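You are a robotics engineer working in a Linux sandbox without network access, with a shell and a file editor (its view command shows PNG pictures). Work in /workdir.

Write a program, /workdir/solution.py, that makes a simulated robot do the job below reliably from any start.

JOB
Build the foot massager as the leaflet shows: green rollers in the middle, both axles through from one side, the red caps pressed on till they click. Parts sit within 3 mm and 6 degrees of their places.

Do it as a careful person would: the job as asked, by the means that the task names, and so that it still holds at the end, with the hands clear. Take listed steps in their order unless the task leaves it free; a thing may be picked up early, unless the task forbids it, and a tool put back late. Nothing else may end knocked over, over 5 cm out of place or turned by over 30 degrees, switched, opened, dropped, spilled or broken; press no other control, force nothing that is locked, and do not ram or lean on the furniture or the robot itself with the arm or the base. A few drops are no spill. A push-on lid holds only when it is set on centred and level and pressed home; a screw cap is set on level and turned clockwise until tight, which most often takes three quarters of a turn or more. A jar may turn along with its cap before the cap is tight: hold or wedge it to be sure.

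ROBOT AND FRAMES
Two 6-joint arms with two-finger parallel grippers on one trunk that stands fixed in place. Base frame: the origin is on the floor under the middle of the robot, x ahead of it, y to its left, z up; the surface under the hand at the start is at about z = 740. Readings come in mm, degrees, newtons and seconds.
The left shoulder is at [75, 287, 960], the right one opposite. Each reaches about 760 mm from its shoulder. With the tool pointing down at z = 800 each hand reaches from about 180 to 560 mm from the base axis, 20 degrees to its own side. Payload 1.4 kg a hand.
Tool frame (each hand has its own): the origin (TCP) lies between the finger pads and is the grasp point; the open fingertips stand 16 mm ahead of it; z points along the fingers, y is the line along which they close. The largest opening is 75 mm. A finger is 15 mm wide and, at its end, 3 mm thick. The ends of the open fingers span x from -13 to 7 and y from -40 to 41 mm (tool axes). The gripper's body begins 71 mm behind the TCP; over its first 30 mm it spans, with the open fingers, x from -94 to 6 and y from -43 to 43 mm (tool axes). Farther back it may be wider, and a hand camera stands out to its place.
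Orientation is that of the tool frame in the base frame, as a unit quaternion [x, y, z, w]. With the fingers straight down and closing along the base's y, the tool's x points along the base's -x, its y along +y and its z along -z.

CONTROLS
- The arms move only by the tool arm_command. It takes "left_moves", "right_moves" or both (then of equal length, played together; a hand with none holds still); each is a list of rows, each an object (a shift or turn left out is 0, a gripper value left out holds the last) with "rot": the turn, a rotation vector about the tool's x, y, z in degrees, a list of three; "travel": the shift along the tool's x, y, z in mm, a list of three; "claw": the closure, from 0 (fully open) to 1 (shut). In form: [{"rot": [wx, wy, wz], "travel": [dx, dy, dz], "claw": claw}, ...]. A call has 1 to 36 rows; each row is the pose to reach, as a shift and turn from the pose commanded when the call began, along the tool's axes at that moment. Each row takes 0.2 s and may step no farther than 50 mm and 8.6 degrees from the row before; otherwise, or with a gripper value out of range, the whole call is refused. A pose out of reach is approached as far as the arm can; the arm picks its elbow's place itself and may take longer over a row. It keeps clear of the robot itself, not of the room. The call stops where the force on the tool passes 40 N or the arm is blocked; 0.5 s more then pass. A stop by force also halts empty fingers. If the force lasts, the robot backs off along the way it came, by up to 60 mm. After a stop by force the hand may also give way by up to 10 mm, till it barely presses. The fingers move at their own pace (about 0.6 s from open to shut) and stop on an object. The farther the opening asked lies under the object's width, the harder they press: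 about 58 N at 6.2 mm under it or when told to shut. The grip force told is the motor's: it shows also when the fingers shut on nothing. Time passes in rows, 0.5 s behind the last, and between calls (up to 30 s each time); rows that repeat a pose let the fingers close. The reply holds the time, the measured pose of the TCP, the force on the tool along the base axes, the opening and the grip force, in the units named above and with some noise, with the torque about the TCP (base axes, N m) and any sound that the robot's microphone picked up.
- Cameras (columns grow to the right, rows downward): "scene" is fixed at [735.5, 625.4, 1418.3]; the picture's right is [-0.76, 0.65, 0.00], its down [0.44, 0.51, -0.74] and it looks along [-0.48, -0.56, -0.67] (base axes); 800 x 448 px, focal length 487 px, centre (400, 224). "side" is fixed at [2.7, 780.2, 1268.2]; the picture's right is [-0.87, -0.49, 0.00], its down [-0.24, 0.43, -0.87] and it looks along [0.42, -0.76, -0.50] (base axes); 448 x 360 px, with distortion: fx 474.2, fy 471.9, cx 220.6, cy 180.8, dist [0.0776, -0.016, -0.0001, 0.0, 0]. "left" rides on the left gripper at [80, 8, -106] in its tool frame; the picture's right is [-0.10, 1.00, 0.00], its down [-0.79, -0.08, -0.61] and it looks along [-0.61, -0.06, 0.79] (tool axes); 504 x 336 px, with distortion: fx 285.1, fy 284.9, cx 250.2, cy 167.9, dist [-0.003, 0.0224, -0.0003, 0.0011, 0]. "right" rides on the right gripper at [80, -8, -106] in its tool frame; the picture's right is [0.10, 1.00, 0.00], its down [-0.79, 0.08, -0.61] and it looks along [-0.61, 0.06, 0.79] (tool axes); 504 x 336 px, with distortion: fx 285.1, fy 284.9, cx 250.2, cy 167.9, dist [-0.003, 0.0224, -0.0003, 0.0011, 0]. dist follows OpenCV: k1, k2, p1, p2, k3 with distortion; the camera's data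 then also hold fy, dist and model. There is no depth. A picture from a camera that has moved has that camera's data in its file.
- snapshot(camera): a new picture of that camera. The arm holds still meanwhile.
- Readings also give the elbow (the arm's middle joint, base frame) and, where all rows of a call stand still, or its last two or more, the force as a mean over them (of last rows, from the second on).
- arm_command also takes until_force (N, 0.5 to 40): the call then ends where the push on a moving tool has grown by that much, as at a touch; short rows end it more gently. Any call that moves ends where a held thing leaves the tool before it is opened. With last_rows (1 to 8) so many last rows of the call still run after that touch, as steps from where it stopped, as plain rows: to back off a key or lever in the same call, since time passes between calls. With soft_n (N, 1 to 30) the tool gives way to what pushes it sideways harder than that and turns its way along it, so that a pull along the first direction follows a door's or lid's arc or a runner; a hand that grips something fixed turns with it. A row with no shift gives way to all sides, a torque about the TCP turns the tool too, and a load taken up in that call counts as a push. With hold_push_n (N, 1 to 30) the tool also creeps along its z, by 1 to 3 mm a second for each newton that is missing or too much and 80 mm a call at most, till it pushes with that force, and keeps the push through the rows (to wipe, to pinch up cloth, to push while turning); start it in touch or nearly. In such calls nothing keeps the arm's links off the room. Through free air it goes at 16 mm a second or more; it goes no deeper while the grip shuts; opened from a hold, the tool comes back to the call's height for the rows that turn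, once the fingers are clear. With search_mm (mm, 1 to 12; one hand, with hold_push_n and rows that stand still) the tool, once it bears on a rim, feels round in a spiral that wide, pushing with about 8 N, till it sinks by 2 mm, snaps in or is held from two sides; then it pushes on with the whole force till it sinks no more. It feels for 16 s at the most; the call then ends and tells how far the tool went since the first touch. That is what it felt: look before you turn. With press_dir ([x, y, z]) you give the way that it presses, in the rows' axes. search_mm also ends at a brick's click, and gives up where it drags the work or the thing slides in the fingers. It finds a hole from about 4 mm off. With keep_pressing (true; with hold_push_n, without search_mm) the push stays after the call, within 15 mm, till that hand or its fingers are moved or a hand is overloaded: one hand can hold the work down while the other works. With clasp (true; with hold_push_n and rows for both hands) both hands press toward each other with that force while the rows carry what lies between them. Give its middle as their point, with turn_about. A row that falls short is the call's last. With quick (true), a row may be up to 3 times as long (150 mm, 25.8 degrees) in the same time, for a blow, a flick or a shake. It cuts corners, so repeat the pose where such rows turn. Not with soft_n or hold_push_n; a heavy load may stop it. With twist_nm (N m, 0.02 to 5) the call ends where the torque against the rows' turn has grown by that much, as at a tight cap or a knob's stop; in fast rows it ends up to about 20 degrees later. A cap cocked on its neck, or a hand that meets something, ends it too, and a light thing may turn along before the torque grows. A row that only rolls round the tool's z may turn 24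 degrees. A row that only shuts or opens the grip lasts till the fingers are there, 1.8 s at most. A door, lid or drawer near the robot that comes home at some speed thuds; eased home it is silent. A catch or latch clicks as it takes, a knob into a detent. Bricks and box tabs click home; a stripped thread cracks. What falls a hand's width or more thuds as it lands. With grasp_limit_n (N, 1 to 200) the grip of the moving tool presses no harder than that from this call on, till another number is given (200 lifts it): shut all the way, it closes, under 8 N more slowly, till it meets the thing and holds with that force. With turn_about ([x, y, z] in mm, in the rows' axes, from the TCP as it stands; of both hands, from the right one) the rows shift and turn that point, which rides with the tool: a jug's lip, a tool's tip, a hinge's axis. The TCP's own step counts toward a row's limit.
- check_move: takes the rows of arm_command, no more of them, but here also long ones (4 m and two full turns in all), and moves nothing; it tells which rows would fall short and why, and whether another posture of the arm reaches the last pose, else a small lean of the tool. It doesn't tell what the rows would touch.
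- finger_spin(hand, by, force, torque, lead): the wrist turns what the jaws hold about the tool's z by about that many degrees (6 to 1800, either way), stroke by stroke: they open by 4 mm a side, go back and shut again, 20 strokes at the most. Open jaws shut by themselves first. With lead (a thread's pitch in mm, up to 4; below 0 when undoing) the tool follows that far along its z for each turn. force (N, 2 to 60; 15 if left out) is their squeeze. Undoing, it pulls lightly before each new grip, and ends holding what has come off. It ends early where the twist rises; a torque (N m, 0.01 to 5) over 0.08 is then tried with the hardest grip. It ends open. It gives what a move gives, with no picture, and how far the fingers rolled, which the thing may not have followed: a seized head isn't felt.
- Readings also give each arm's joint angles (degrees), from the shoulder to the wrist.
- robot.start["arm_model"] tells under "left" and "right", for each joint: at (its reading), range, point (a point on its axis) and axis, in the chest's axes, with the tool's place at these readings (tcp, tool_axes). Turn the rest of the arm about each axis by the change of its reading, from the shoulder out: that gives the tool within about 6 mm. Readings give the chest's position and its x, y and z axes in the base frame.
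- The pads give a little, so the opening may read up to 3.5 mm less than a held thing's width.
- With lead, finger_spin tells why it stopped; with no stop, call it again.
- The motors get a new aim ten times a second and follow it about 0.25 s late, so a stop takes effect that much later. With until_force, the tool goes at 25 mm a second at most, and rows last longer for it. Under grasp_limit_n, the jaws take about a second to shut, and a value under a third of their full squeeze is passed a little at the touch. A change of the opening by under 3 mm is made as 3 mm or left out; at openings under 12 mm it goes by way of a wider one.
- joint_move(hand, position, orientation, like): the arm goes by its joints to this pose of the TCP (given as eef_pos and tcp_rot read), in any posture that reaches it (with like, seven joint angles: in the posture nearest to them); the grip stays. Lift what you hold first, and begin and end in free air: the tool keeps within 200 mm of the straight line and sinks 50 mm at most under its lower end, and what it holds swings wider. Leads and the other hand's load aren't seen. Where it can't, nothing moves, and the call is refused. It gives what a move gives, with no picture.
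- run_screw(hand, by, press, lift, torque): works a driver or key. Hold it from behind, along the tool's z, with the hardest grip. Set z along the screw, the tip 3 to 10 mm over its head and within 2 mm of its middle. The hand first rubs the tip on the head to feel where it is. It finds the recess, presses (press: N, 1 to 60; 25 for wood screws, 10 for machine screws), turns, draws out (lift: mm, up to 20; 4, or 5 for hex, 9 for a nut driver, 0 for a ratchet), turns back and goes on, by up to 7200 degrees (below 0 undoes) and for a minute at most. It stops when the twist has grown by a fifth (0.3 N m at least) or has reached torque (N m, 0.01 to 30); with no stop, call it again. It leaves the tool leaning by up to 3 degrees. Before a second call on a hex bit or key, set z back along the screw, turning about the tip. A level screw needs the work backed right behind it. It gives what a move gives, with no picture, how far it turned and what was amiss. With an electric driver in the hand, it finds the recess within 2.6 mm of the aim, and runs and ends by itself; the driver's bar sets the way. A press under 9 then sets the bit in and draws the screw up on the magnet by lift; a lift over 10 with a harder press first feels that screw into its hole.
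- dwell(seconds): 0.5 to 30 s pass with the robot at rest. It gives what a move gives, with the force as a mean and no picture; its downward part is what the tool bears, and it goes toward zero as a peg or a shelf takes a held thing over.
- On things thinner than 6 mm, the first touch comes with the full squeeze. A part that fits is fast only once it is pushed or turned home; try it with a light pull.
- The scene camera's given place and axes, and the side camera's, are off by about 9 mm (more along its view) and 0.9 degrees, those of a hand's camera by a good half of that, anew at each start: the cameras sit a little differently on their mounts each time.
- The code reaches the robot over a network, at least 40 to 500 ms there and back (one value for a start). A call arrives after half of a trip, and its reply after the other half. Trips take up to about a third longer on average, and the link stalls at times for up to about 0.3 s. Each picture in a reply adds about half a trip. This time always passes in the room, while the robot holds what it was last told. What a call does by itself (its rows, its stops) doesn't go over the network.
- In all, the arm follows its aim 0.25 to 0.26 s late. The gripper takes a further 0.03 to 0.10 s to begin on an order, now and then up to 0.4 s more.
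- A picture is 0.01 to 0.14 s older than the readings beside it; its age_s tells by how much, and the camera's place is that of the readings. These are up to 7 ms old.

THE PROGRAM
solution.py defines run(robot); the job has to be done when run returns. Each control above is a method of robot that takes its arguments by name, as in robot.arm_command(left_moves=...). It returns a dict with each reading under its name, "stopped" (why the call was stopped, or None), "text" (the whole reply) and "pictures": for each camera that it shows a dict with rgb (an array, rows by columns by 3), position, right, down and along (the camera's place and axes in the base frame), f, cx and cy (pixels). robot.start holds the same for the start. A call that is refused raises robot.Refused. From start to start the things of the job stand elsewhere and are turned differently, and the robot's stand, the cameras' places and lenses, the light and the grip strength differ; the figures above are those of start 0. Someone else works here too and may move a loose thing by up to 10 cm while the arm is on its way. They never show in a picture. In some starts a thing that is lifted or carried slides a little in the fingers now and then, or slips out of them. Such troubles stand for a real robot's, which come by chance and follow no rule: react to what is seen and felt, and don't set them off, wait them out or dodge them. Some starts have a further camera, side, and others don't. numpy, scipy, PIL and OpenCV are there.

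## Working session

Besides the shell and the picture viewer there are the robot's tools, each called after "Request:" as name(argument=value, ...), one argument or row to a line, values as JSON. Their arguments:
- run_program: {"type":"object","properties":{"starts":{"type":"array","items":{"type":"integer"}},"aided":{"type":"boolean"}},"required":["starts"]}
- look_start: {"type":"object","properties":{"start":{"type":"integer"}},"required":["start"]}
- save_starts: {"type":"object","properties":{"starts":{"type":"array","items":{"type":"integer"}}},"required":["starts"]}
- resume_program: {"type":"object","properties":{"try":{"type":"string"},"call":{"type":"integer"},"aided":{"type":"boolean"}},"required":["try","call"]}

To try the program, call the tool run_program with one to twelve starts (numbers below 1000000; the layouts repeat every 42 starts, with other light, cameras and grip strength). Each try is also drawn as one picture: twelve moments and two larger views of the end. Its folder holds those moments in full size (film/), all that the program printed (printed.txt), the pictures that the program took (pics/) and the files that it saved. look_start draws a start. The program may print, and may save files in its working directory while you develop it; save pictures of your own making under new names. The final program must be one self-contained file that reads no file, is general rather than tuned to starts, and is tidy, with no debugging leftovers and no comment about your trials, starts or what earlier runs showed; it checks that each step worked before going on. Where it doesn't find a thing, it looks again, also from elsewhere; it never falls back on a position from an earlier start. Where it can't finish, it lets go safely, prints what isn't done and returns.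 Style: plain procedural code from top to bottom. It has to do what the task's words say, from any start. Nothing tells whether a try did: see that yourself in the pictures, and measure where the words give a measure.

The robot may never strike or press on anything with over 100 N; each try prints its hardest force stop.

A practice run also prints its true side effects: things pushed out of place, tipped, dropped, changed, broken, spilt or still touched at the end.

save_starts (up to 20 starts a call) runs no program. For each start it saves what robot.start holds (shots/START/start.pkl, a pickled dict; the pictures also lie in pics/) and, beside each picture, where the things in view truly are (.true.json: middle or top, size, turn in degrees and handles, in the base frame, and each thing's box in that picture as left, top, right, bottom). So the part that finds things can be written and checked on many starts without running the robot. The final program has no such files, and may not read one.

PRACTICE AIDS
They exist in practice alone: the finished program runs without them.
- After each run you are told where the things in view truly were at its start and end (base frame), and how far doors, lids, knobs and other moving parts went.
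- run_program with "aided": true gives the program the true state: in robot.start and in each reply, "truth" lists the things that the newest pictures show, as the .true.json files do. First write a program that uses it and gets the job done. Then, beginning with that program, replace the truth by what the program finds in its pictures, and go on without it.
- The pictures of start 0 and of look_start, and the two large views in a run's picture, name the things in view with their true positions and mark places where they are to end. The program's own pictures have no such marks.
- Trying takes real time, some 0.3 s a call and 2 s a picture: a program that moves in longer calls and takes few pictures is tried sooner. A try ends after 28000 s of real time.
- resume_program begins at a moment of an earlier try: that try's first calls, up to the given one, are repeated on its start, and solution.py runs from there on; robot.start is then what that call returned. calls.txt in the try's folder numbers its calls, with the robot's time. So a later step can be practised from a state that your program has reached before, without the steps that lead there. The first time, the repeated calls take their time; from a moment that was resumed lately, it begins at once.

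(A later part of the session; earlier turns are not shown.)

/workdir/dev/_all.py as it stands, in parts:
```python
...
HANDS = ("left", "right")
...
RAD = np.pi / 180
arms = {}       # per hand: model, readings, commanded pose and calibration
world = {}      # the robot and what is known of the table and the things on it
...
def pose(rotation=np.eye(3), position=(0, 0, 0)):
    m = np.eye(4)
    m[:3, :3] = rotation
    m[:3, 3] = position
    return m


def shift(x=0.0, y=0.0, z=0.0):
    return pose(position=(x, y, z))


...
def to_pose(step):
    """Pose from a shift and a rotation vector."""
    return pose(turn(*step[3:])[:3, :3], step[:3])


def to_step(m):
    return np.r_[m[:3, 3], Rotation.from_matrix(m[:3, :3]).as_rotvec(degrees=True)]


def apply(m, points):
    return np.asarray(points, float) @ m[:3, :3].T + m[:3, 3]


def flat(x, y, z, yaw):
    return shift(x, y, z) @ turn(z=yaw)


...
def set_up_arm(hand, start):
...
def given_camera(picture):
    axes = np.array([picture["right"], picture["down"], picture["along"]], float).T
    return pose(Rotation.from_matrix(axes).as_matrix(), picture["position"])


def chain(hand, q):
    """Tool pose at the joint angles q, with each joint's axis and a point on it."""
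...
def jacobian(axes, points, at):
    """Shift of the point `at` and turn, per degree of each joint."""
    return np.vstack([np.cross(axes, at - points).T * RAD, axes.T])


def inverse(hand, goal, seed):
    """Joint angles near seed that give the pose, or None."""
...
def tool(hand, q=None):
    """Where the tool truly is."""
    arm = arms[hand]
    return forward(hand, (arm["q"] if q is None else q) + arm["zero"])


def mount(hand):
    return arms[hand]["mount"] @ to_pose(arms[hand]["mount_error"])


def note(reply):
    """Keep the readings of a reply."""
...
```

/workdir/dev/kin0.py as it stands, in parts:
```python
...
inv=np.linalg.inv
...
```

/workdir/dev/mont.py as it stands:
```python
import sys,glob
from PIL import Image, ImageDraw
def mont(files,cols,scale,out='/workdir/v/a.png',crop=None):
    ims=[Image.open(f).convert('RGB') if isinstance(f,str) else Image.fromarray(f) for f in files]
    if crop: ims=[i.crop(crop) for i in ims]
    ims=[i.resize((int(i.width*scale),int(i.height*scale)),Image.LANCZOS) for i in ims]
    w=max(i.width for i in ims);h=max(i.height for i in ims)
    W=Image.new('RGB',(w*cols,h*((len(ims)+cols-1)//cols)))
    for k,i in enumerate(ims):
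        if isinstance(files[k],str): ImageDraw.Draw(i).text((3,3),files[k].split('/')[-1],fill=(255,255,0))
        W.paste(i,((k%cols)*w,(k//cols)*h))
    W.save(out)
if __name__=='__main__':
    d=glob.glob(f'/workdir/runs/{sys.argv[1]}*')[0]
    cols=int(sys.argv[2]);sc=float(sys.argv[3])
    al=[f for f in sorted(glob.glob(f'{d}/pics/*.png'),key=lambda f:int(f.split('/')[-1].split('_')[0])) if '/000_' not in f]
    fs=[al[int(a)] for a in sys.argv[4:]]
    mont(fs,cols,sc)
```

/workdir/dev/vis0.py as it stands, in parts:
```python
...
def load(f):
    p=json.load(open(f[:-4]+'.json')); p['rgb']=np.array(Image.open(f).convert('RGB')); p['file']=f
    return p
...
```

```bash
cd /workdir/dev; cat vis0.py | head -80; for f in t3 t4 t5 t6; do echo "== $f"; head -c 2500 $f.py; done; grep -l "137" t*.py
```

```text
import numpy as np, cv2, json, glob, pickle
from PIL import Image
from scipy.spatial.transform import Rotation as Rot
from scipy.ndimage import map_coordinates
from scipy.optimize import least_squares
np.set_printoptions(precision=2, suppress=True, linewidth=200)
def load(f):
    p=json.load(open(f[:-4]+'.json')); p['rgb']=np.array(Image.open(f).convert('RGB')); p['file']=f
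    return p
def T(R=np.eye(3),p=(0,0,0)):
    M=np.eye(4);M[:3,:3]=R;M[:3,3]=p;return M
def ex(v): return T(Rot.from_rotvec(v[3:],degrees=True).as_matrix(),v[:3])
def lg(M): return np.r_[M[:3,3],Rot.from_matrix(M[:3,:3]).as_rotvec(degrees=True)]
inv=np.linalg.inv
def camT(p):
    R=np.array([p['right'],p['down'],p['along']],float).T
    return T(Rot.from_matrix(R).as_matrix(),p['position'])
def ap(M,P): return np.asarray(P,float)@M[:3,:3].T+M[:3,3]
def proj(p,P):
    x=P[...,0]/P[...,2];y=P[...,1]/P[...,2]
    k1,k2,p1,p2,k3=p.get('dist',[0]*5)
    r=x*x+y*y;s=1+r*(k1+r*(k2+r*k3))
    return np.stack([p['f']*(x*s+2*p1*x*y+p2*(r+2*x*x))+p['cx'],p.get('fy',p['f'])*(y*s+p1*(r+2*y*y)+2*p2*x*y)+p['cy']],-1)
def frame_pieces(g):
    L,W,H,t,a1,b1,a2,b2,a3,wb,hb=g
    prof=[(W/2,0),(W/2,H-b1),(W/2-a2,H-b2),(W/2-a1,H)]
    prof=prof+[(-y,z) for y,z in prof]
    out=[np.array([(s*x,y,z) for x in (L/2,L/2-t) for y,z in prof]) for s in (1,-1)]
    out.append(np.array([(x,y,z) for x in(-L/2+t,L/2-t) for y in(-wb/2,wb/2) for z in (0,hb)]))
    return out
def sil(p,M,pieces,step=3):
    hs=[];out=[]
    for V in pieces:
        uv=proj(p,ap(M,V)).astype(np.float32); idx=cv2.convexHull(uv,returnPoints=False)[:,0]; hs.append((uv,idx))
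    for k,(uv,idx) in enumerate(hs):
        c=uv.mean(0)
        for i,j in zip(idx,np.roll(idx,-1)):
            d=uv[j]-uv[i];l=np.linalg.norm(d)
            if l<3: continue
            n=np.array([d[1],-d[0]])/l
            if n@(uv[i]-c)<0:n=-n
            m=max(1,int(l/step))
            for s in (np.arange(m)+.5)/m:
                q=proj(p,ap(M,pieces[k][i]*(1-s)+pieces[k][j]*s))
                if any(cv2.pointPolygonTest(u[ix],tuple(map(float,q+n*1.5)),True)>-1 for kk,(u,ix) in enumerate(hs) if kk!=k): continue
                out.append((k,i,j,s,*q,*n))
    return np.array(out)
def measure(p,S,rng):
    im=p['rgb'].astype(float); ch=(im[...,0]-im[...,2]); rel=ch/(im.sum(2)+20)
    t=np.arange(-rng-3,rng+3.01,.25)
    q=S[:,None,4:6]+t[None,:,None]*S[:,None,6:8]
    f=lambda a:map_coordinates(a,[q[...,1],q[...,0]],order=1,cval=np.nan)
    A=f(ch);B=f(rel)
    off=np.full(len(S),np.nan)
    for i in range(len(S)):
        g=A[i,:-24]-A[i,24:]; ok=(B[i,:-24]>.15)&(B[i,24:]<-.06)
        if not ok.any() or np.isnan(A[i]).any(): continue
        g2=np.where(ok,A[i,8:-16]-A[i,16:-8],-1); j=np.argmax(g2)
        seg=A[i,j+2:j+23]; hi,lo=seg[0],seg[-1]
        off[i]=t[j+2]+np.trapezoid((seg-lo)/(hi-lo),dx=.25)
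    return off
def pts(pieces,S):
    return np.array([pieces[int(k)][int(i)]*(1-s)+pieces[int(k)][int(j)]*s for k,i,j,s in S[:,:4]])
def runpics(d):
    """pictures of a run with the readings before each"""
    L=pickle.load(open(d+'/log.pkl','rb')); out=[]; S={}; prev={}
    for tag,r in L:
        if 't' in r: prev=dict(S); S.update({k:v for k,v in r.items() if k!='pictures'})
        if tag!='start':
            for c,p in r['pictures'].items():
                p=dict(p); p['cam']=c; p['S']=dict(S); p['prev']=prev; p['tag']=tag; p['truth']=r.get('truth'); out.append(p)
    return L[0][1],out
def fk(m,q):
    M=np.eye(4); ax=[]
    for i in (0,1,3,4,5,6):
        a=np.array(m['axis'][i],float);a/=np.linalg.norm(a);pt=np.array(m['point'][i],float)+[0,0,960]
        ax.append((M[:3,:3]@a,ap(M,pt)))
        R=Rot.from_rotvec(a*(q[i]-m['at'][i]),degrees=True).as_matrix()
        M=M@T(R,pt-R@pt)
    return M@T(Rot.from_matrix(np.array(m['tool_axes']).T).as_matrix(),np.array(m['tcp'])+[0,0,960]),ax
== t3
from vis0 import *
D=[pickle.load(open(f'cal{s}.pkl','rb')) for s in (25,33,18)]
P=[]
for k,(st,F,o) in enumerate(D):
    for p in o: p['ci']=2*k+(p['cam']=='right'); P.append(p)
# params: 11 geometry (core), r cheek, r base, z0, 6 biases
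g=np.r_[G,0,0,0,np.zeros(6)]
def pieces(g):
    r,rb=g[11],g[12]
    L,W,H,t,a1,b1,a2,b2,a3,wb,hb=g[:11]
    prof=[(W/2-r,r),(W/2-r,H-b1-.2*r),(W/2-a2-.7*r,H-b2-.7*r),(W/2-a1-.2*r,H-r)]
    prof=prof+[(-y,z) for y,z in prof]
    out=[np.array([(s*x,y,z) for x in (L/2-r,L/2-t+r) for y,z in prof]) for s in (1,-1)]
    out.append(np.array([(x,y,z) for x in(-L/2+t,L/2-t) for y in(-wb/2+rb,wb/2-rb) for z in (rb+g[13],hb-rb)]))
    return out
def res(p,g,v):
    pc=pieces(g);S=p['Sm'];V=np.concatenate(pc);o=np.array([0,16,32])[S[:,0].astype(int)]
    X=V[o+S[:,1].astype(int)]*(1-S[:,3:4])+V[o+S[:,2].astype(int)]*S[:,3:4]
    Xc=ap(p['M']@ex(v),X)
    return ((proj(p,Xc)-p['q'])*S[:,6:8]).sum(1)+np.where(S[:,0]<2,g[11],g[12])*p['f']/Xc[:,2]*np.linalg.norm(Xc,axis=1)/Xc[:,2]+g[14+p['ci']]
for it in range(7):
    A=np.eye(20)*.1;b=np.zeros(20);A[0,0]+=1e6;keep=[];al=[]
    for p in P:
        if it in(2,4):
            S=sil(p,p['M'],pieces(g));o=measure(p,S,3);k=~np.isnan(o);p['Sm']=S[k];p['q']=S[k,4:6]+o[k,None]*S[k,6:8]
        r=res(p,g,np.zeros(6));w=1/np.sqrt(1+(r/.3)**2);al.append(r)
        Jg=np.array([(res(p,g+e*.01,np.zeros(6))-r)/.01 for e in np.eye(20)]).T*w[:,None]
        Jv=np.array([(res(p,g,e*.01)-r)/.01 for e in np.eye(6)]).T*w[:,None]
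        Pi=np.linalg.pinv(Jv);N=Jg-Jv@(Pi@Jg);A+=N.T@N;b-=N.T@(r*w);keep.append((Pi,Jg,r*w))
    d=np.linalg.solve(A,b);g+=d
    for p,(Pi,Jg,r) in zip(P,keep): p['M']=p['M']@ex(-Pi@(r+Jg@d))
    print(g,np.median(abs(np.concatenate(al))))
pickle.dump((D,g),open('calall.pkl','wb'))
== t4
from vis0 import *
D,g=pickle.load(open('calall.pkl','rb'))
P=[p for st,F,o in D for p in o]
def rect(fn,us,vs,ok):
    acc=[]
    U,V=np.meshgrid(us,vs)
    for p in P:
        for s in (1,-1):
            M=p['M']@np.diag([s,s,1,1.]); c=inv(M)[:3,3]
            if not ok(c): continue
            uv=proj(p,ap(M,fn(U,V))).astype(np.float32)
            im=cv2.remap(p['rgb'],uv[...,0],uv[...,1],cv2.INTER_CUBIC).astype(float)
            rel=(im[...,0]-im[...,2])/(im.sum(2)+20)
            im=im/np.median(im[rel>.15],0)*[170,130,80]; im[abs(rel)<.06]=np.nan
            acc.append(im.astype(np.float16))
    print(len(acc)); acc=acc[::max(1,len(acc)//30)]
    im=np.nan_to_num(np.nanmedian(acc,0)).clip(0,255).astype(np.uint8)
    for x in range(int(us[0]),int(us[-1])):
        if x%10==0: im[:,np.argmin(abs(us-x))][::4]=(0,0,255)
    for y in range(int(min(vs)),int(max(vs))):
        if y%10==0: im[np.argmin(abs(vs-y))][::4]=(0,0,255)
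    return im
st=np.arange
a=rect(lambda U,V:np.stack([0*U+76,U,V],-1),st(-75,75,.2),st(58,-4,-.2),lambda c:(c[0]-76)/(c[2]-35)>.45)
b=rect(lambda U,V:np.stack([0*U+62.3,U,V],-1),st(-75,75,.2),st(58,-4,-.2),lambda c:(62-c[0])/(c[2]-35)>.7 and abs(c[1])<120)
c=rect(lambda U,V:np.stack([V,U,0*U+52.3],-1),st(-75,75,.2),st(85,55,-.2),lambda c:abs(c[0]-69)<40)
Image.fromarray(cv2.resize(np.vstack([a,b,c]),None,fx=1.6,fy=1.6)).save('/workdir/v/a.png')
== t5
from vis0 import *
D,g=pickle.load(open('calall.pkl','rb'))
for st,F,o in D:
  for h in ('left','right'):
    P=[p for p in o if p['cam']==h]; m=st['arm_model'][h]
    X=inv(toolT(st,h))@camT(st['pictures'][h])
    for p in P:
        p['fk'],p['ax']=fk(m,p['S'][h+'_joint angles'])
        # gravity torques, N m : masses at forearm, wrist, hand
        ax=p['ax'];ms=[(1.0,(ax[1][1]+ax[2][1])/2,2),(1.0,(ax[2][1]+ax[3][1])/2,3),(.4,ax[4][1],4),(.9,ap(p['fk'],[-35,0,-110]),6)]
        p['tau']=np.array([sum(mm*9.81e-3*np.cross(r-pt,[0,0,-1])@a for mm,r,n in ms if i<n) for i,(a,pt) in enumerate(ax)])
        p['dq']=np.sign(np.delete(np.array(p['S'][h+'_joint angles'])-p['prev'][h+'_joint angles'],2))
    print(h,'fk vs read',np.abs([lg(inv(p['fk'])@toolT(p['S'],h)) for p in P]).max(0))
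    def res(v,mode):
        out=[]
        for p in P:
            d=v[:6]+(mode>0)*v[12:18]*p['tau']+(mode>1)*v[18:24]*p['dq']
            E=np.eye(4)
            for (a,pt),x in zip(p['ax'],d):
                R=Rot.from_rotvec(a*x,degrees=True).as_matrix();E=E@T(R,pt-R@pt)
            C=E@camT(p)@ex(v[6:12])
            out.append(lg(inv(F@ex([v[24],v[25],1.5,0,0,v[26]]))@C@p['M']@T(p=[0,0,0]))*[1,1,1,3,3,3])
        return np.r_[np.ravel(out),v[:6]*.1,v[6:12]*[.1,.1,.1,1,1,1],v[12:24]*.3,v[24:]*2]
    for mode in (0,1,2):
        r=least_squares(res,np.zeros(27),args=(mode,),loss='soft_l1')
        e=r.fun[:6*len(P)].reshape(-1,6)/[1,1,1,3,3,3]
        print(mode,'rms',e.std(0),'off',r.x[:6],'cam',r.x[6:12],'comp',r.x[12:18] if mode else '','bl',r.x[18:24] if mode>1 else '')
== t6
from kin0 import *
import kin0
from PIL import Image, ImageDraw
W=Image.new('RGB',(1500,800),'white');D=ImageDraw.Draw(W)
for k,s in enumerate((25,33)):
    L=pickle.load(open(f'/workdir/runs/008_start{s}/log.pkl','rb'))
    S.update(L[0][1]); fr=[r for t,r in L if t=='fr']
    for n,(h,rs) in enumerate((('left',fr[:33]),('right',fr[33:]))):
        Q=[];C=[]
        for r in rs:
            S.update(r); Q.append(ik(h,tool(h),qr(h))); C.append(ik(h,r['cmd'][h],qr(h)))
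        Q=np.array(Q);C=np.array(C);U=C-Q
        print(s,h,Q[0]); print(' up ',U[0],U[23:26].mean(0),U[27],U[29],U[31]); print(' dn ',U[1],U[10:13].mean(0),U[13],U[30],U[32])
        for j in range(6):
            ox,oy=125+250*j,100+200*(2*k+n); c=C[:,j]-C[1,j];q=Q[:,j]-C[1,j]
            D.line([(ox-90,oy+90),(ox+90,oy-90)],fill='grey')
            D.line([(ox+30*a,oy-30*b) for a,b in zip(c,q)],fill='red')
            for a,b in zip(c,q): D.ellipse([ox+30*a-1,oy-30*b-1,ox+30*a+1,oy-30*b+1],fill='blue')
W.save('/workdir/v/b.png')
```

```bash
cd /workdir; python3 - <<'EOF'
import json,glob
for f in sorted(glob.glob('shots/0/pics/*scene*.true.json')):
    for t in json.load(open(f))['things']: print(t)
EOF
cat dev/e3.py
```

```text
{'name': 'massager frame', 'centre': [426.0, 309.0, 767.0], 'size': [152.0, 140.0, 54.0], 'yaw': 79.0, 'tilt': 0, 'foot_top_z': [740.0, 794.0], 'box': [369, 287, 498, 414]}
{'name': 'ribbed roller', 'centre': [426.0, -170.0, 772.0], 'size': [44.0, 44.0, 39.0], 'yaw': 65.0, 'tilt': 90, 'foot_top_z': [750.0, 794.0], 'box': [265, 182, 292, 208]}
{'name': 'studded roller', 'centre': [426.0, -310.0, 772.0], 'size': [44.0, 44.0, 39.0], 'yaw': -96.0, 'tilt': 90, 'foot_top_z': [750.0, 794.0], 'box': [237, 154, 260, 177]}
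{'name': 'ribbed roller', 'centre': [351.0, -240.0, 772.0], 'size': [44.0, 44.0, 39.0], 'yaw': -145.0, 'tilt': 90, 'foot_top_z': [750.0, 794.0], 'box': [281, 155, 305, 179]}
{'name': 'ribbed roller', 'centre': [351.0, -310.0, 772.0], 'size': [44.0, 44.0, 39.0], 'yaw': -158.0, 'tilt': 90, 'foot_top_z': [750.0, 794.0], 'box': [266, 142, 289, 165]}
{'name': 'studded roller', 'centre': [351.0, -170.0, 772.0], 'size': [44.0, 44.0, 39.0], 'yaw': -12.0, 'tilt': 90, 'foot_top_z': [750.0, 794.0], 'box': [297, 169, 321, 193]}
{'name': 'ribbed roller', 'centre': [426.0, -240.0, 772.0], 'size': [44.0, 44.0, 39.0], 'yaw': -96.0, 'tilt': 90, 'foot_top_z': [750.0, 794.0], 'box': [250, 167, 275, 192]}
{'name': 'steel axle', 'centre': [254.0, 271.0, 760.0], 'size': [22.0, 22.0, 188.0], 'yaw': 0.0, 'tilt': 90, 'foot_top_z': [747.0, 773.0], 'box': [451, 250, 535, 316]}
{'name': 'steel axle', 'centre': [308.0, 271.0, 760.0], 'size': [22.0, 22.0, 188.0], 'yaw': 0.0, 'tilt': 90, 'foot_top_z': [747.0, 773.0], 'box': [430, 263, 513, 334]}
{'name': 'axle cap', 'centre': [291.0, -211.0, 761.0], 'size': [22.0, 22.0, 21.0], 'yaw': 90.0, 'tilt': 90, 'foot_top_z': [750.0, 772.0], 'box': [317, 161, 329, 173]}
{'name': 'axle cap', 'centre': [291.0, -271.0, 761.0], 'size': [22.0, 22.0, 21.0], 'yaw': 90.0, 'tilt': 90, 'foot_top_z': [750.0, 772.0], 'box': [303, 150, 316, 161]}
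{'name': 'leaflet', 'centre': [659.0, 95.0, 873.0], 'size': [420.0, 193.0, 265.0], 'yaw': -93.0, 'tilt': 0, 'foot_top_z': [740.0, 1005.0], 'box': [97, 164, 354, 448]}
def run(robot):
    note(robot.start,'start')
    F=np.array([t for t in robot.start['truth'] if t['name']=='massager frame'][0]['centre'])
    rng=np.random.default_rng(1)
    for h,o,sg in (('left','right',1),('right','left',-1)):
        go(robot,o,[280,-sg*330,950],down(0),claw=0)
        n=0
        while n<30:
            heading=sg*rng.uniform(-135,35); pitch=rng.uniform(-30,15); roll=rng.uniform(-15,15)
            R=down(heading,pitch,roll)
            cam=np.array([80,8*sg,-106.]); a=np.radians(rng.uniform(21,27))
            al=np.array([-np.sin(a),rng.uniform(-.25,.25),np.cos(a)])
            p=F-R@(cam+al*rng.uniform(240,330))
            if p[2]<850 or p[0]>520 or p[0]<230: continue
            rr=rows(h,p,R)
            if len(rr)>16: continue
            go(robot,h,p,R,tag='cal',claw=float(n//5%2),hold=1)
            snap(robot,h,'cal'); n+=1
        go(robot,h,[330,sg*200,950],down(0))
        for c in (0,.2,.4,.6,.8,1):
            go(robot,h,[330,sg*200,950],down(0),claw=c,hold=3,tag='open'); snap(robot,h,'open')
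    dump()
```

```bash
cd /workdir; cp src/b_vision.py dev/b_vision_old.py; cat > src/b_shapes.py <<'EOF'
# ---------------------------------------------------------------- shapes

DARK, TABLE, GREY, WOOD, BROWN, RED, GREEN = range(7)

CHEEK_IN, CHEEK_OUT, CHEEK_TOP = 62.0, 76.0, 54.0    # the frame, from its middle on the table
ROW, BORE = 33.0, 36.0                               # the axle holes, sideways and upward
ROLLER_RADIUS, ROLLER_LENGTH = 22.0, 39.0
KNOB = 11.0                                          # radius of a cap and of an axle's head
CAP_LENGTH = 21.0
HEAD_LENGTH, SHAFT_LENGTH = 20.0, 168.0              # an axle's origin is under its head


def solid(points):
    """A convex body as its corners and its face planes."""
    hull = ConvexHull(np.array(points, float))
    return hull.points[hull.vertices], np.unique(hull.equations.round(4), axis=0)


def box(xs, ys, zs):
    return solid(list(itertools.product(xs, ys, zs)))


def lathe(*profile):
    """A convex body turned about x from pairs of x and radius."""
    angles = np.arange(0, 360, 15) * RAD
    return solid([(x, r * np.cos(a), r * np.sin(a)) for x, r in profile for a in angles])


def cheek(side):
    profile = ((68.6, 3.0), (68.6, 39.8), (65.1, 47.9), (55.7, 52.7))
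    ball = [1.3 * np.array(way) / norm(way) for way in itertools.product((-1, 0, 1), repeat=3) if any(way)]
    return solid([np.array([side * x, s * y, z]) + way for x in (CHEEK_IN + 1.3, CHEEK_OUT - 1.3)
                  for y, z in profile for s in (1, -1) for way in ball])


def make_shape(solids, inside, outside, rough):
    """Convex bodies with the colours within and around them and the scatter of their edges in pixels."""
    return dict(solids=solids, inside=inside, outside=outside, rough=rough)


FLOOR = box((-CHEEK_IN, CHEEK_IN), (-68.2, 68.2), (3.8, 7.4))
SLATS = solid([(x, s * y, z) for x in (-CHEEK_IN, CHEEK_IN) for s in (1, -1) for y, z in ((52, 21.4), (55, 17))])
FRAME = make_shape([cheek(1), cheek(-1), FLOOR, SLATS], [WOOD], [TABLE], 0.4)
CHEEKS = dict(FRAME, solids=FRAME["solids"][:2])

FINGER_WAIST = [(5.4, 7.5, -11.5), (5.4, 1.2, -11.5), (-42.2, 1.7, -24.5)]
FINGER = [solid(FINGER_WAIST + [(-7.0, -0.2, 14.2), (4.2, 0.3, 16.5), (5.2, 2.7, 16.0)]),
          solid(FINGER_WAIST + [(5.7, 22.2, -47.3), (7, 24, -67), (5.5, 2.5, -67), (-80, 4, -67)])]
PALM = make_shape([box((-94, 7), (-62, 62), (-130, -60))], [], [], 0)

SHAPES = {
    "brown": make_shape([lathe((-19.5, 19), (-16, 21), (16, 21), (19.5, 19))],
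                        [BROWN], [TABLE, GREY, WOOD, RED, GREEN], 1.2),
    "green": make_shape([lathe((-19.5, 20), (19.5, 20))], [GREEN], [TABLE, GREY, WOOD, BROWN, RED], 1.2),
    "cap": make_shape([lathe((-10.5, 8.5), (-8, KNOB), (10.5, KNOB))], [RED], [TABLE, GREY, WOOD, BROWN, GREEN], 0.5),
    "axle": make_shape([lathe((-HEAD_LENGTH, 8.5), (-17.5, KNOB), (0, KNOB)),
                        lathe((0, 4), (SHAFT_LENGTH - 10, 4), (SHAFT_LENGTH, 1.5))],
                       [GREY, DARK], [TABLE, WOOD, BROWN, RED, GREEN], 0.5)}


def fingers(gap):
    """Both fingers at an opening, in the tool's frame."""
    solids = [solid((corners + [0, gap / 2, 0]) * [1, s, 1]) for corners, _ in FINGER for s in (1, -1)]
    return make_shape(solids, [GREY, DARK], [TABLE, WOOD, BROWN, RED, GREEN], 0.4)


EOF
rm src/b_vision.py; cat > src/c_vision.py <<'EOF'
# ---------------------------------------------------------------- pictures

def prepare(hand, given):
    """Balance a picture on the blue of the table and sort its pixels by colour."""
    arm = arms[hand]
    rgb = np.asarray(given["rgb"], np.float32)
    smooth = cv2.GaussianBlur(rgb, (0, 0), 0.9) + 2
    red, blue = np.log(smooth[..., 0] / smooth[..., 1]), np.log(smooth[..., 2] / smooth[..., 1])
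    lit = smooth[..., 1] > 45
    if "cast" in arm:
        table = lit & (np.hypot(red - arm["cast"][0], blue - arm["cast"][1]) < 0.08)
    else:
        table = lit & (blue - red > np.percentile((blue - red)[lit], 96) - 0.1)
    if "cast" not in arm or table.mean() > 0.15:
        found = np.array([np.median(red[table]), np.median(blue[table]), np.median(smooth[..., 1][table])])
        arm["cast"] = 0.7 * arm.get("cast", found) + 0.3 * found
    red_cast, blue_cast = arm["cast"][0] + 0.19, arm["cast"][1] - 0.18
    red, blue = red - red_cast, blue - blue_cast
    label = np.full(red.shape, GREY, np.uint8)
    label[(blue - red > 0.2) & (blue > 0.05)] = TABLE
    label[(red - blue > 0.3) & (red > 0.05)] = WOOD
    label[(red > 0.12 - 0.52 * blue) & (red > 0.24) & (blue < -0.05)] = BROWN
    label[red > 0.58 - 0.25 * blue] = RED
    label[(red < -0.16) & (blue < -0.22)] = GREEN
    label[smooth.max(axis=2) < 18] = DARK
    q = inverse(hand, given_camera(given) @ inv(arm["mount"]), arm["q"])
    return aim(dict(hand=hand, label=label, q=arm["q"] if q is None else q, fingers=fingers(arm["gap"]),
                    rgb=rgb * np.exp([-red_cast, 0, -blue_cast]).astype(np.float32),
                    light=smooth[..., 1] / np.float32(arm["cast"][2]),
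                    focus=np.array([given["f"], given.get("fy", given["f"])]),
                    centre=np.array([given["cx"], given["cy"]]), dist=np.array(given.get("dist", np.zeros(5)))))


def aim(view):
    """Work out from the present calibration where a picture was taken."""
    view["tool"] = tool(view["hand"], view["q"])
    view["camera"] = view["tool"] @ mount(view["hand"])
    view["eye"] = inv(view["camera"])
    return view


def mask_gripper(view):
    """Mark the hand's own fingers, whose glossy faces mirror the table."""
    own = area(view, view["tool"], view["fingers"]) | area(view, view["tool"], PALM)
    view["label"][(cv2.erode(own, np.ones((3, 3), np.uint8)) > 0) & (view["label"] == TABLE)] = GREY
    view["gripper"] = cv2.dilate(own, np.ones((9, 9), np.uint8)) > 0
    return view


def snap(hand):
    return mask_gripper(prepare(hand, world["robot"].snapshot(camera=hand)["pictures"][hand]))


def pixels(view, points):
    points = apply(view["eye"], points)
    depth = np.maximum(points[..., 2], 5.0)
    x, y = points[..., 0] / depth, points[..., 1] / depth
    k1, k2, p1, p2, k3 = view["dist"]
    r = np.minimum(x * x + y * y, 1.5)
    scale = 1 + r * (k1 + r * (k2 + r * k3))
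    return np.stack([x * scale + 2 * p1 * x * y + p2 * (r + 2 * x * x),
                     y * scale + p1 * (r + 2 * y * y) + 2 * p2 * x * y], -1) * view["focus"] + view["centre"]


def lookup(image, uv, outside=0):
    """Values of an image at the nearest pixels."""
    column, row = np.round(uv[..., 0]).astype(int), np.round(uv[..., 1]).astype(int)
    inside = (column >= 0) & (column < image.shape[1]) & (row >= 0) & (row < image.shape[0])
    return np.where(inside, image[row * inside, column * inside], outside)


def area(view, place, shape):
    """The pixels that a shape covers."""
    covered = np.zeros(view["label"].shape, np.uint8)
    for corners, _ in shape["solids"]:
        uv = np.round(np.clip(pixels(view, apply(place, corners)), -9999, 9999)).astype(np.int32)
        cv2.fillConvexPoly(covered, cv2.convexHull(uv), 1)
    return covered


def hidden(view, points, blockers):
    """Which points lie behind one of the posed shapes."""
    behind = np.zeros(len(points), bool)
    for place, shape in blockers:
        origin = apply(inv(place), view["camera"][:3, 3])
        rays = apply(inv(place), points) - origin
        for _, planes in shape["solids"]:
            rate = rays @ planes[:, :3].T + 1e-9
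            crossing = (1.2 - planes[:, :3] @ origin - planes[:, 3]) / rate
            behind |= np.where(rate < 0, crossing, 0).max(1) < np.where(rate > 0, crossing, 1).min(1)
    return behind


# ---------------------------------------------------------------- fitting outlines

NUDGES = np.array([to_pose(0.01 * row) for row in np.vstack([np.zeros(6), np.eye(6)])])
VIEW_ERROR = np.diag(np.square([0.7, 0.7, 0.7, 0.15, 0.15, 0.15]))


def outline(view, place, shape, blockers=()):
    """The visible points of a shape's outline, in its own frame, with their normals in the picture."""
    hulls = []
    for corners, _ in shape["solids"]:
        uv = pixels(view, apply(place, corners))
        order = cv2.convexHull(uv.astype(np.float32), returnPoints=False)[:, 0]
        edge = np.roll(uv[order], -1, 0) - uv[order]
        length = np.maximum(norm(edge, axis=1), 1e-6)
        hulls.append((corners[order], uv[order], length, edge[:, ::-1] * [1, -1] / length[:, None]))
    points, normals = [], []
    for i, (corners, _, length, normal) in enumerate(hulls):
        ends = np.cumsum(length)
        along = np.arange(0, ends[-1], max(3.0, ends[-1] / 400))
        k = np.searchsorted(ends, along)
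        share = ((ends[k] - along) / length[k])[:, None]
        point = corners[k] * share + np.roll(corners, -1, 0)[k] * (1 - share)
        beyond = pixels(view, apply(place, point)) + 2 * normal[k]
        keep = np.ones(len(k), bool)
        for j, (_, uv, _, out) in enumerate(hulls):
            if j != i:
                keep &= (beyond @ out.T - (uv * out).sum(1)).max(1) > 1
        points.append(point[keep])
        normals.append(normal[k][keep])
    points, normals = np.concatenate(points), np.concatenate(normals)
    placed = apply(place, points)
    keep = ~hidden(view, placed, blockers) & (lookup(view["light"], pixels(view, placed)) > 0)
    return points[keep], normals[keep]


def find_edges(view, uv, normals, shape, reach):
    """Along each normal, the offset of the nearest change from an inside to an outside colour."""
    steps = np.arange(-reach - 4, reach + 4.1, 0.5)
    lines = (uv[:, None] + steps[:, None] * normals[:, None]).astype(np.float32)
    label = lookup(view["label"], lines, 255)
    count = len(steps) - 16
    within, without = np.isin(label, shape["inside"]), np.isin(label, shape["outside"])
    votes = np.minimum(sum(within[:, i:i + count].astype(int) for i in range(1, 6)),
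                       sum(without[:, i:i + count].astype(int) for i in range(11, 16)))
    sharp = sum(within[:, i:i + count].astype(int) + without[:, 16 - i:16 - i + count] for i in range(1, 8))
    score = np.where(votes >= 4, sharp - 4 * abs(steps[8:-8]) / reach, -9)
    best = score.argmax(1)
    rows = np.arange(len(uv))
    colour = cv2.remap(view["rgb"], lines[..., 0], lines[..., 1], cv2.INTER_LINEAR)
    window = colour[rows[:, None], best[:, None] + np.arange(2, 15)]
    window = window - 0.85 * window.mean(2, keepdims=True)
    first, last = window[:, :2].mean(1, keepdims=True), window[:, -2:].mean(1, keepdims=True)
    share = ((window - last) * (first - last)).sum(2) / (((first - last) ** 2).sum(2) + 1e-6)
    offset = steps[best + 3] - 0.25 + 0.5 * np.clip(share[:, 1:-1], -0.2, 1.2).sum(1)
    return np.where(score[rows, best] > -9, offset, np.nan)


def gripper_of(view):
    return [(view["tool"], view["fingers"]), (view["tool"], PALM)]


def fit(view, place, shape, spread, reaches, blockers=None):
    """Move a shape until its outline lies on the picture's edges.

    spread says how far it may move along and about its own axes, reaches how many pixels away
    edges are sought in each round. Gives the pose, the number of outline points that lie on an
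    edge, their share of the visible outline and the pose's information matrix.
    """
    blockers = gripper_of(view) if blockers is None else blockers
    prior, stiff = place, np.diag(1 / np.square(spread))
    for reach in reaches:
        points, normals = outline(view, place, shape, blockers)
        uv = pixels(view, apply(place, points))
        offset = find_edges(view, uv, normals, shape, reach) if len(points) else np.array([])
        seen = ~np.isnan(offset)
        if seen.sum() < 6:
            return dict(place=prior, agree=0, share=0.0, information=np.zeros((6, 6)))
        points, normals = points[seen], normals[seen]
        target = (uv[seen] * normals).sum(1) + offset[seen]
        scale = max(shape["rough"], reach / 5)
        for _ in range(4):
            nudged = place @ NUDGES
            now = (pixels(view, points @ nudged[:, :3, :3].transpose(0, 2, 1) + nudged[:, None, :3, 3]) * normals).sum(2)
            slope, error = (now[1:] - now[0]) / 0.01, target - now[0]
            weight = 1 / (1 + (error / scale) ** 2) / (2.5 * scale) ** 2
            information = (slope * weight) @ slope.T
            pull = slope @ (error * weight) - stiff @ to_step(inv(prior) @ place)
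            place = place @ to_pose(np.linalg.solve(information + stiff, pull))
    agree = int((abs(error) < 2 * scale).sum())
    return dict(place=place, agree=agree, share=agree / len(seen), information=information)


def fuse(place, spread, fits):
    """Join fits that began at the same pose, allowing for an error in each camera's place."""
    stiff = np.diag(1 / np.square(spread))
    total, pull = stiff.copy(), np.zeros(6)
    for found in fits:
        soften = inv(np.eye(6) + found["information"] @ VIEW_ERROR)
        total += soften @ found["information"]
        pull += soften @ (found["information"] + stiff) @ to_step(inv(place) @ found["place"])
    return place @ to_pose(np.linalg.solve(total, pull))


def slide(view, place, shape, reach):
    """Shift a shape, at its height, to where it covers its own colour best. Also gives a score."""
    body = area(view, place, shape)
    if body.sum() < 20:
        return place, -np.inf
    rim = cv2.dilate(body, np.ones((11, 11), np.uint8)) - body
    x, y, width, height = cv2.boundingRect(body + rim)
    own = (np.isin(view["label"], shape["inside"]) & ~view["gripper"]).astype(np.float32)
    foreign = (np.isin(view["label"], shape["outside"]) & ~view["gripper"]).astype(np.float32)
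    score = 0
    for image, stencil in ((0.5 * own - foreign, body), (0.5 * (foreign - own), rim)):
        image = np.pad(image, reach)[y:y + height + 2 * reach, x:x + width + 2 * reach]
        score = score + cv2.matchTemplate(image, stencil[y:y + height, x:x + width].astype(np.float32), cv2.TM_CCORR)
    row, column = np.unravel_index(score.argmax(), score.shape)
    ray = apply(view["eye"], place[:3, 3])
    ray[:2] += (np.array([column, row]) - reach) / view["focus"] * ray[2]
    ray = view["camera"][:3, :3] @ ray
    origin = view["camera"][:3, 3]
    return pose(place[:3, :3], origin + ray * (place[2, 3] - origin[2]) / ray[2]), score.max() / body.sum()


EOF
sed -i 's/^from scipy.spatial.transform import Rotation/from scipy.spatial import ConvexHull\nfrom scipy.spatial.transform import Rotation/' src/a_geom.py
cat > src/d_calibration.py <<'EOF'
# ---------------------------------------------------------------- calibration

ZERO_SPREAD = np.array([1.0, 1.0, 1.0, 3.0, 3.0, 3.0])
MOUNT_SPREAD = np.array([3.5, 3.5, 6.5, 0.35, 0.35, 0.35])


def sight_fingers(view):
    """Find from the fingers' outline how the camera sits on its hand."""
    arm = arms[view["hand"]]
    found = fit(view, view["tool"], view["fingers"], [5, 5, 5, 0.5, 0.5, 0.5], [30, 20, 12, 8, 5, 3, 3, 2],
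                [(view["tool"] @ shift(z=8), PALM)])
    if found["agree"] >= 60:
        arm["mount_error"] = to_step(inv(arm["mount"]) @ inv(found["place"]) @ view["camera"])
        world["sightings"].append(dict(view=view, stand=None, seen=view["eye"] @ found["place"],
                                       information=found["information"]))
    return mask_gripper(aim(view))


def sight_frame(view, found):
    """Keep a fit of the frame for the calibration."""
    soften = inv(np.eye(6) + found["information"] @ VIEW_ERROR)
    world["sightings"].append(dict(view=view, stand=len(world["stands"]) - 1, seen=view["eye"] @ found["place"],
                                   information=soften @ found["information"]))


def frame_pose(stand=-1):
    x, y, yaw = world["stands"][stand]
    return flat(x, y, world["table"], yaw)


def calibrate():
    """Solve for the joints' zeros, the camera mounts, the table's height and the frame's stands."""
    stands = world["stands"]
    spread = np.r_[np.tile(np.r_[ZERO_SPREAD, MOUNT_SPREAD], 2), 1.0, np.full(3 * len(stands), 1e3)]
    for _ in range(4):
        values = np.concatenate([arms[hand][key] for hand in HANDS for key in ("zero", "mount_error")])
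        total = np.diag(spread ** -2.0)
        pull = -np.r_[values, world["table"] - 740, np.zeros(3 * len(stands))] / spread ** 2
        for sighting in world["sightings"]:
            view, stand = sighting["view"], sighting["stand"]
            first = 12 * HANDS.index(view["hand"])
            now, axes, points = chain(view["hand"], view["q"] + arms[view["hand"]]["zero"])
            camera = now @ mount(view["hand"])
            thing, seen = now if stand is None else frame_pose(stand), camera @ sighting["seen"]
            slope = np.zeros((6, len(spread)))
            slope[:3, first + 6:first + 9] = camera[:3, :3]
            slope[:, first + 9:first + 12] = jacobian(camera[:3, :3].T, camera[:3, 3], seen[:3, 3])
            if stand is not None:
                slope[:, first:first + 6] = jacobian(axes, points, seen[:3, 3])
                slope[[2, 0, 1, 5], [24, 25 + 3 * stand, 26 + 3 * stand, 27 + 3 * stand]] = -1
            slope = np.kron(np.eye(2), seen[:3, :3].T) @ slope
            error = to_step(inv(seen) @ thing)
            sighting["misfit"] = error @ sighting["information"] @ error
            weight = sighting["information"] / (1 + sighting["misfit"] / 40)
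            total += slope.T @ weight @ slope
            pull += slope.T @ weight @ error
        step = np.linalg.solve(total, pull)
        for hand, part in zip(HANDS, step[:24].reshape(2, 12)):
            arms[hand]["zero"] += part[:6]
            arms[hand]["mount_error"] += part[6:]
        world["table"] += step[24]
        for stand, part in zip(stands, step[25:].reshape(-1, 3)):
            stand += part
    for view in world["views"]:
        aim(view)


EOF
cat > dev/lib.py <<'EOF'
"""offline access to the solution's pieces"""
import glob,pickle,os,json,time
_src=''.join(open(f).read() for f in sorted(glob.glob('/workdir/src/[a-y]_*.py')))
open('/workdir/dev/_all.py','w').write(_src)
exec(compile(_src,'/workdir/dev/_all.py','exec'))
np.set_printoptions(precision=2,suppress=True,linewidth=200)
from PIL import Image
from mont import mont
def begin_offline(st):
    arms.clear();world.clear();world.update(sightings=[],stands=[],views=[],table=740.)
    for h in HANDS: set_up_arm(h,st)
    note(st)
    return {h:sight_fingers(prepare(h,st['pictures'][h])) for h in HANDS}
def old_views(d,begin=True):
    L=pickle.load(open(d+'/log.pkl','rb')); st=L[0][1]; out=list(begin_offline(st).values()) if begin else []
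    for v in out: v['tag']='start'
    for tag,r in L[1:]:
        if 't' in r: note(r)
        for c,p in r['pictures'].items():
            if c in HANDS: v=mask_gripper(prepare(c,p));v['tag']=tag;v['truth']=r.get('truth');out.append(v)
    return st,out
PAL=np.array([(0,0,0),(60,90,200),(128,128,128),(240,200,100),(130,60,20),(255,0,0),(0,200,0)],np.uint8)
def draw(view,items=(),k=2,gamma=.8,blockers=None,lab=False):
    im=cv2.resize(PAL[view['label']] if lab else (255*(view['rgb'].clip(0,255)/255)**gamma).astype(np.uint8),None,fx=k,fy=k,interpolation=cv2.INTER_NEAREST if lab else cv2.INTER_CUBIC)
    for place,shape in items:
        P,N=outline(view,place,shape,gripper_of(view) if blockers is None else blockers);uv=pixels(view,apply(place,P))
        if len(uv)==0: continue
        o=find_edges(view,uv,N,shape,3)
        for u,x in zip(uv,o): cv2.circle(im,tuple(int(round(a)) for a in (u+.5)*k-.5),1 if k>2 else 0,(255,0,255) if np.isnan(x) else (0,255,255) if abs(x)<2*shape['rough'] else (255,255,0),-1)
    return im
def crop(view,im,pt,r,k):
    u,v=(pixels(view,np.array(pt))*k).astype(int);im=np.pad(im,((r*k*2,)*2,(r*k*2,)*2,(0,0)));u=np.clip(u,-r*k,504*k)+2*r*k;v=np.clip(v,-r*k,336*k)+2*r*k
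    return np.ascontiguousarray(im[v-r*k:v+r*k,u-r*k:u+r*k])
EOF
cat > dev/t14.py <<'EOF'
from lib import *
E=[];N=[];ims=[]
for s in range(45):
    V=begin_offline(pickle.load(open(f'/workdir/shots/{s}/start.pkl','rb')))
    N.append(len(world['sightings']))
    for h in HANDS:
        E.append(arms[h]['mount_error'])
        if s in(25,33,18): print(s,h,E[-1])
        if s in(2,18):
            v=V[h];im=draw(v,[(v['tool'],v['fingers'])],2,blockers=[(v['tool']@shift(z=8),PALM)]);m=cv2.resize(v['gripper'].astype(np.uint8),None,fx=2,fy=2);im[(m-cv2.erode(m,np.ones((3,3))))>0]=(255,0,0);ims.append(im)
E=np.array(E);print(N,E[0::2].mean(0),E[1::2].mean(0),E.std(0),abs(E).max(0))
mont(ims,2,.9)
EOF
cd dev; export OMP_NUM_THREADS=1; python3 t14.py
```

```text
18 left [-1.01  1.21  9.05  0.16  0.21  0.32]
18 right [-1.5  -0.93  1.48  0.01 -0.29 -0.26]
25 left [ 0.46  4.74  2.05  0.51 -0.47 -0.  ]
25 right [ 0.78  0.44 -2.64 -0.37 -0.14 -0.4 ]
33 left [-2.31  1.06 -2.53  0.2   0.42  0.39]
33 right [ 3.71 -1.41 -0.9  -0.24  0.15  0.14]
[2, 2, 2, 2, 2, 2, 2, 2, 2, 2, 2, 2, 2, 2, 2, 2, 2, 2, 2, 2, 2, 2, 2, 2, 2, 2, 2, 2, 2, 2, 2, 2, 2, 2, 2, 2, 2, 2, 2, 2, 2, 2, 2, 2, 2] [-0.31  0.66 -0.29  0.08  0.03  0.01] [ 0.28 -0.45  0.21 -0.05  0.01 -0.06] [2.8  3.03 5.74 0.25 0.2  0.27] [ 8.78  7.62 16.75  0.77  0.51  0.65]
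```

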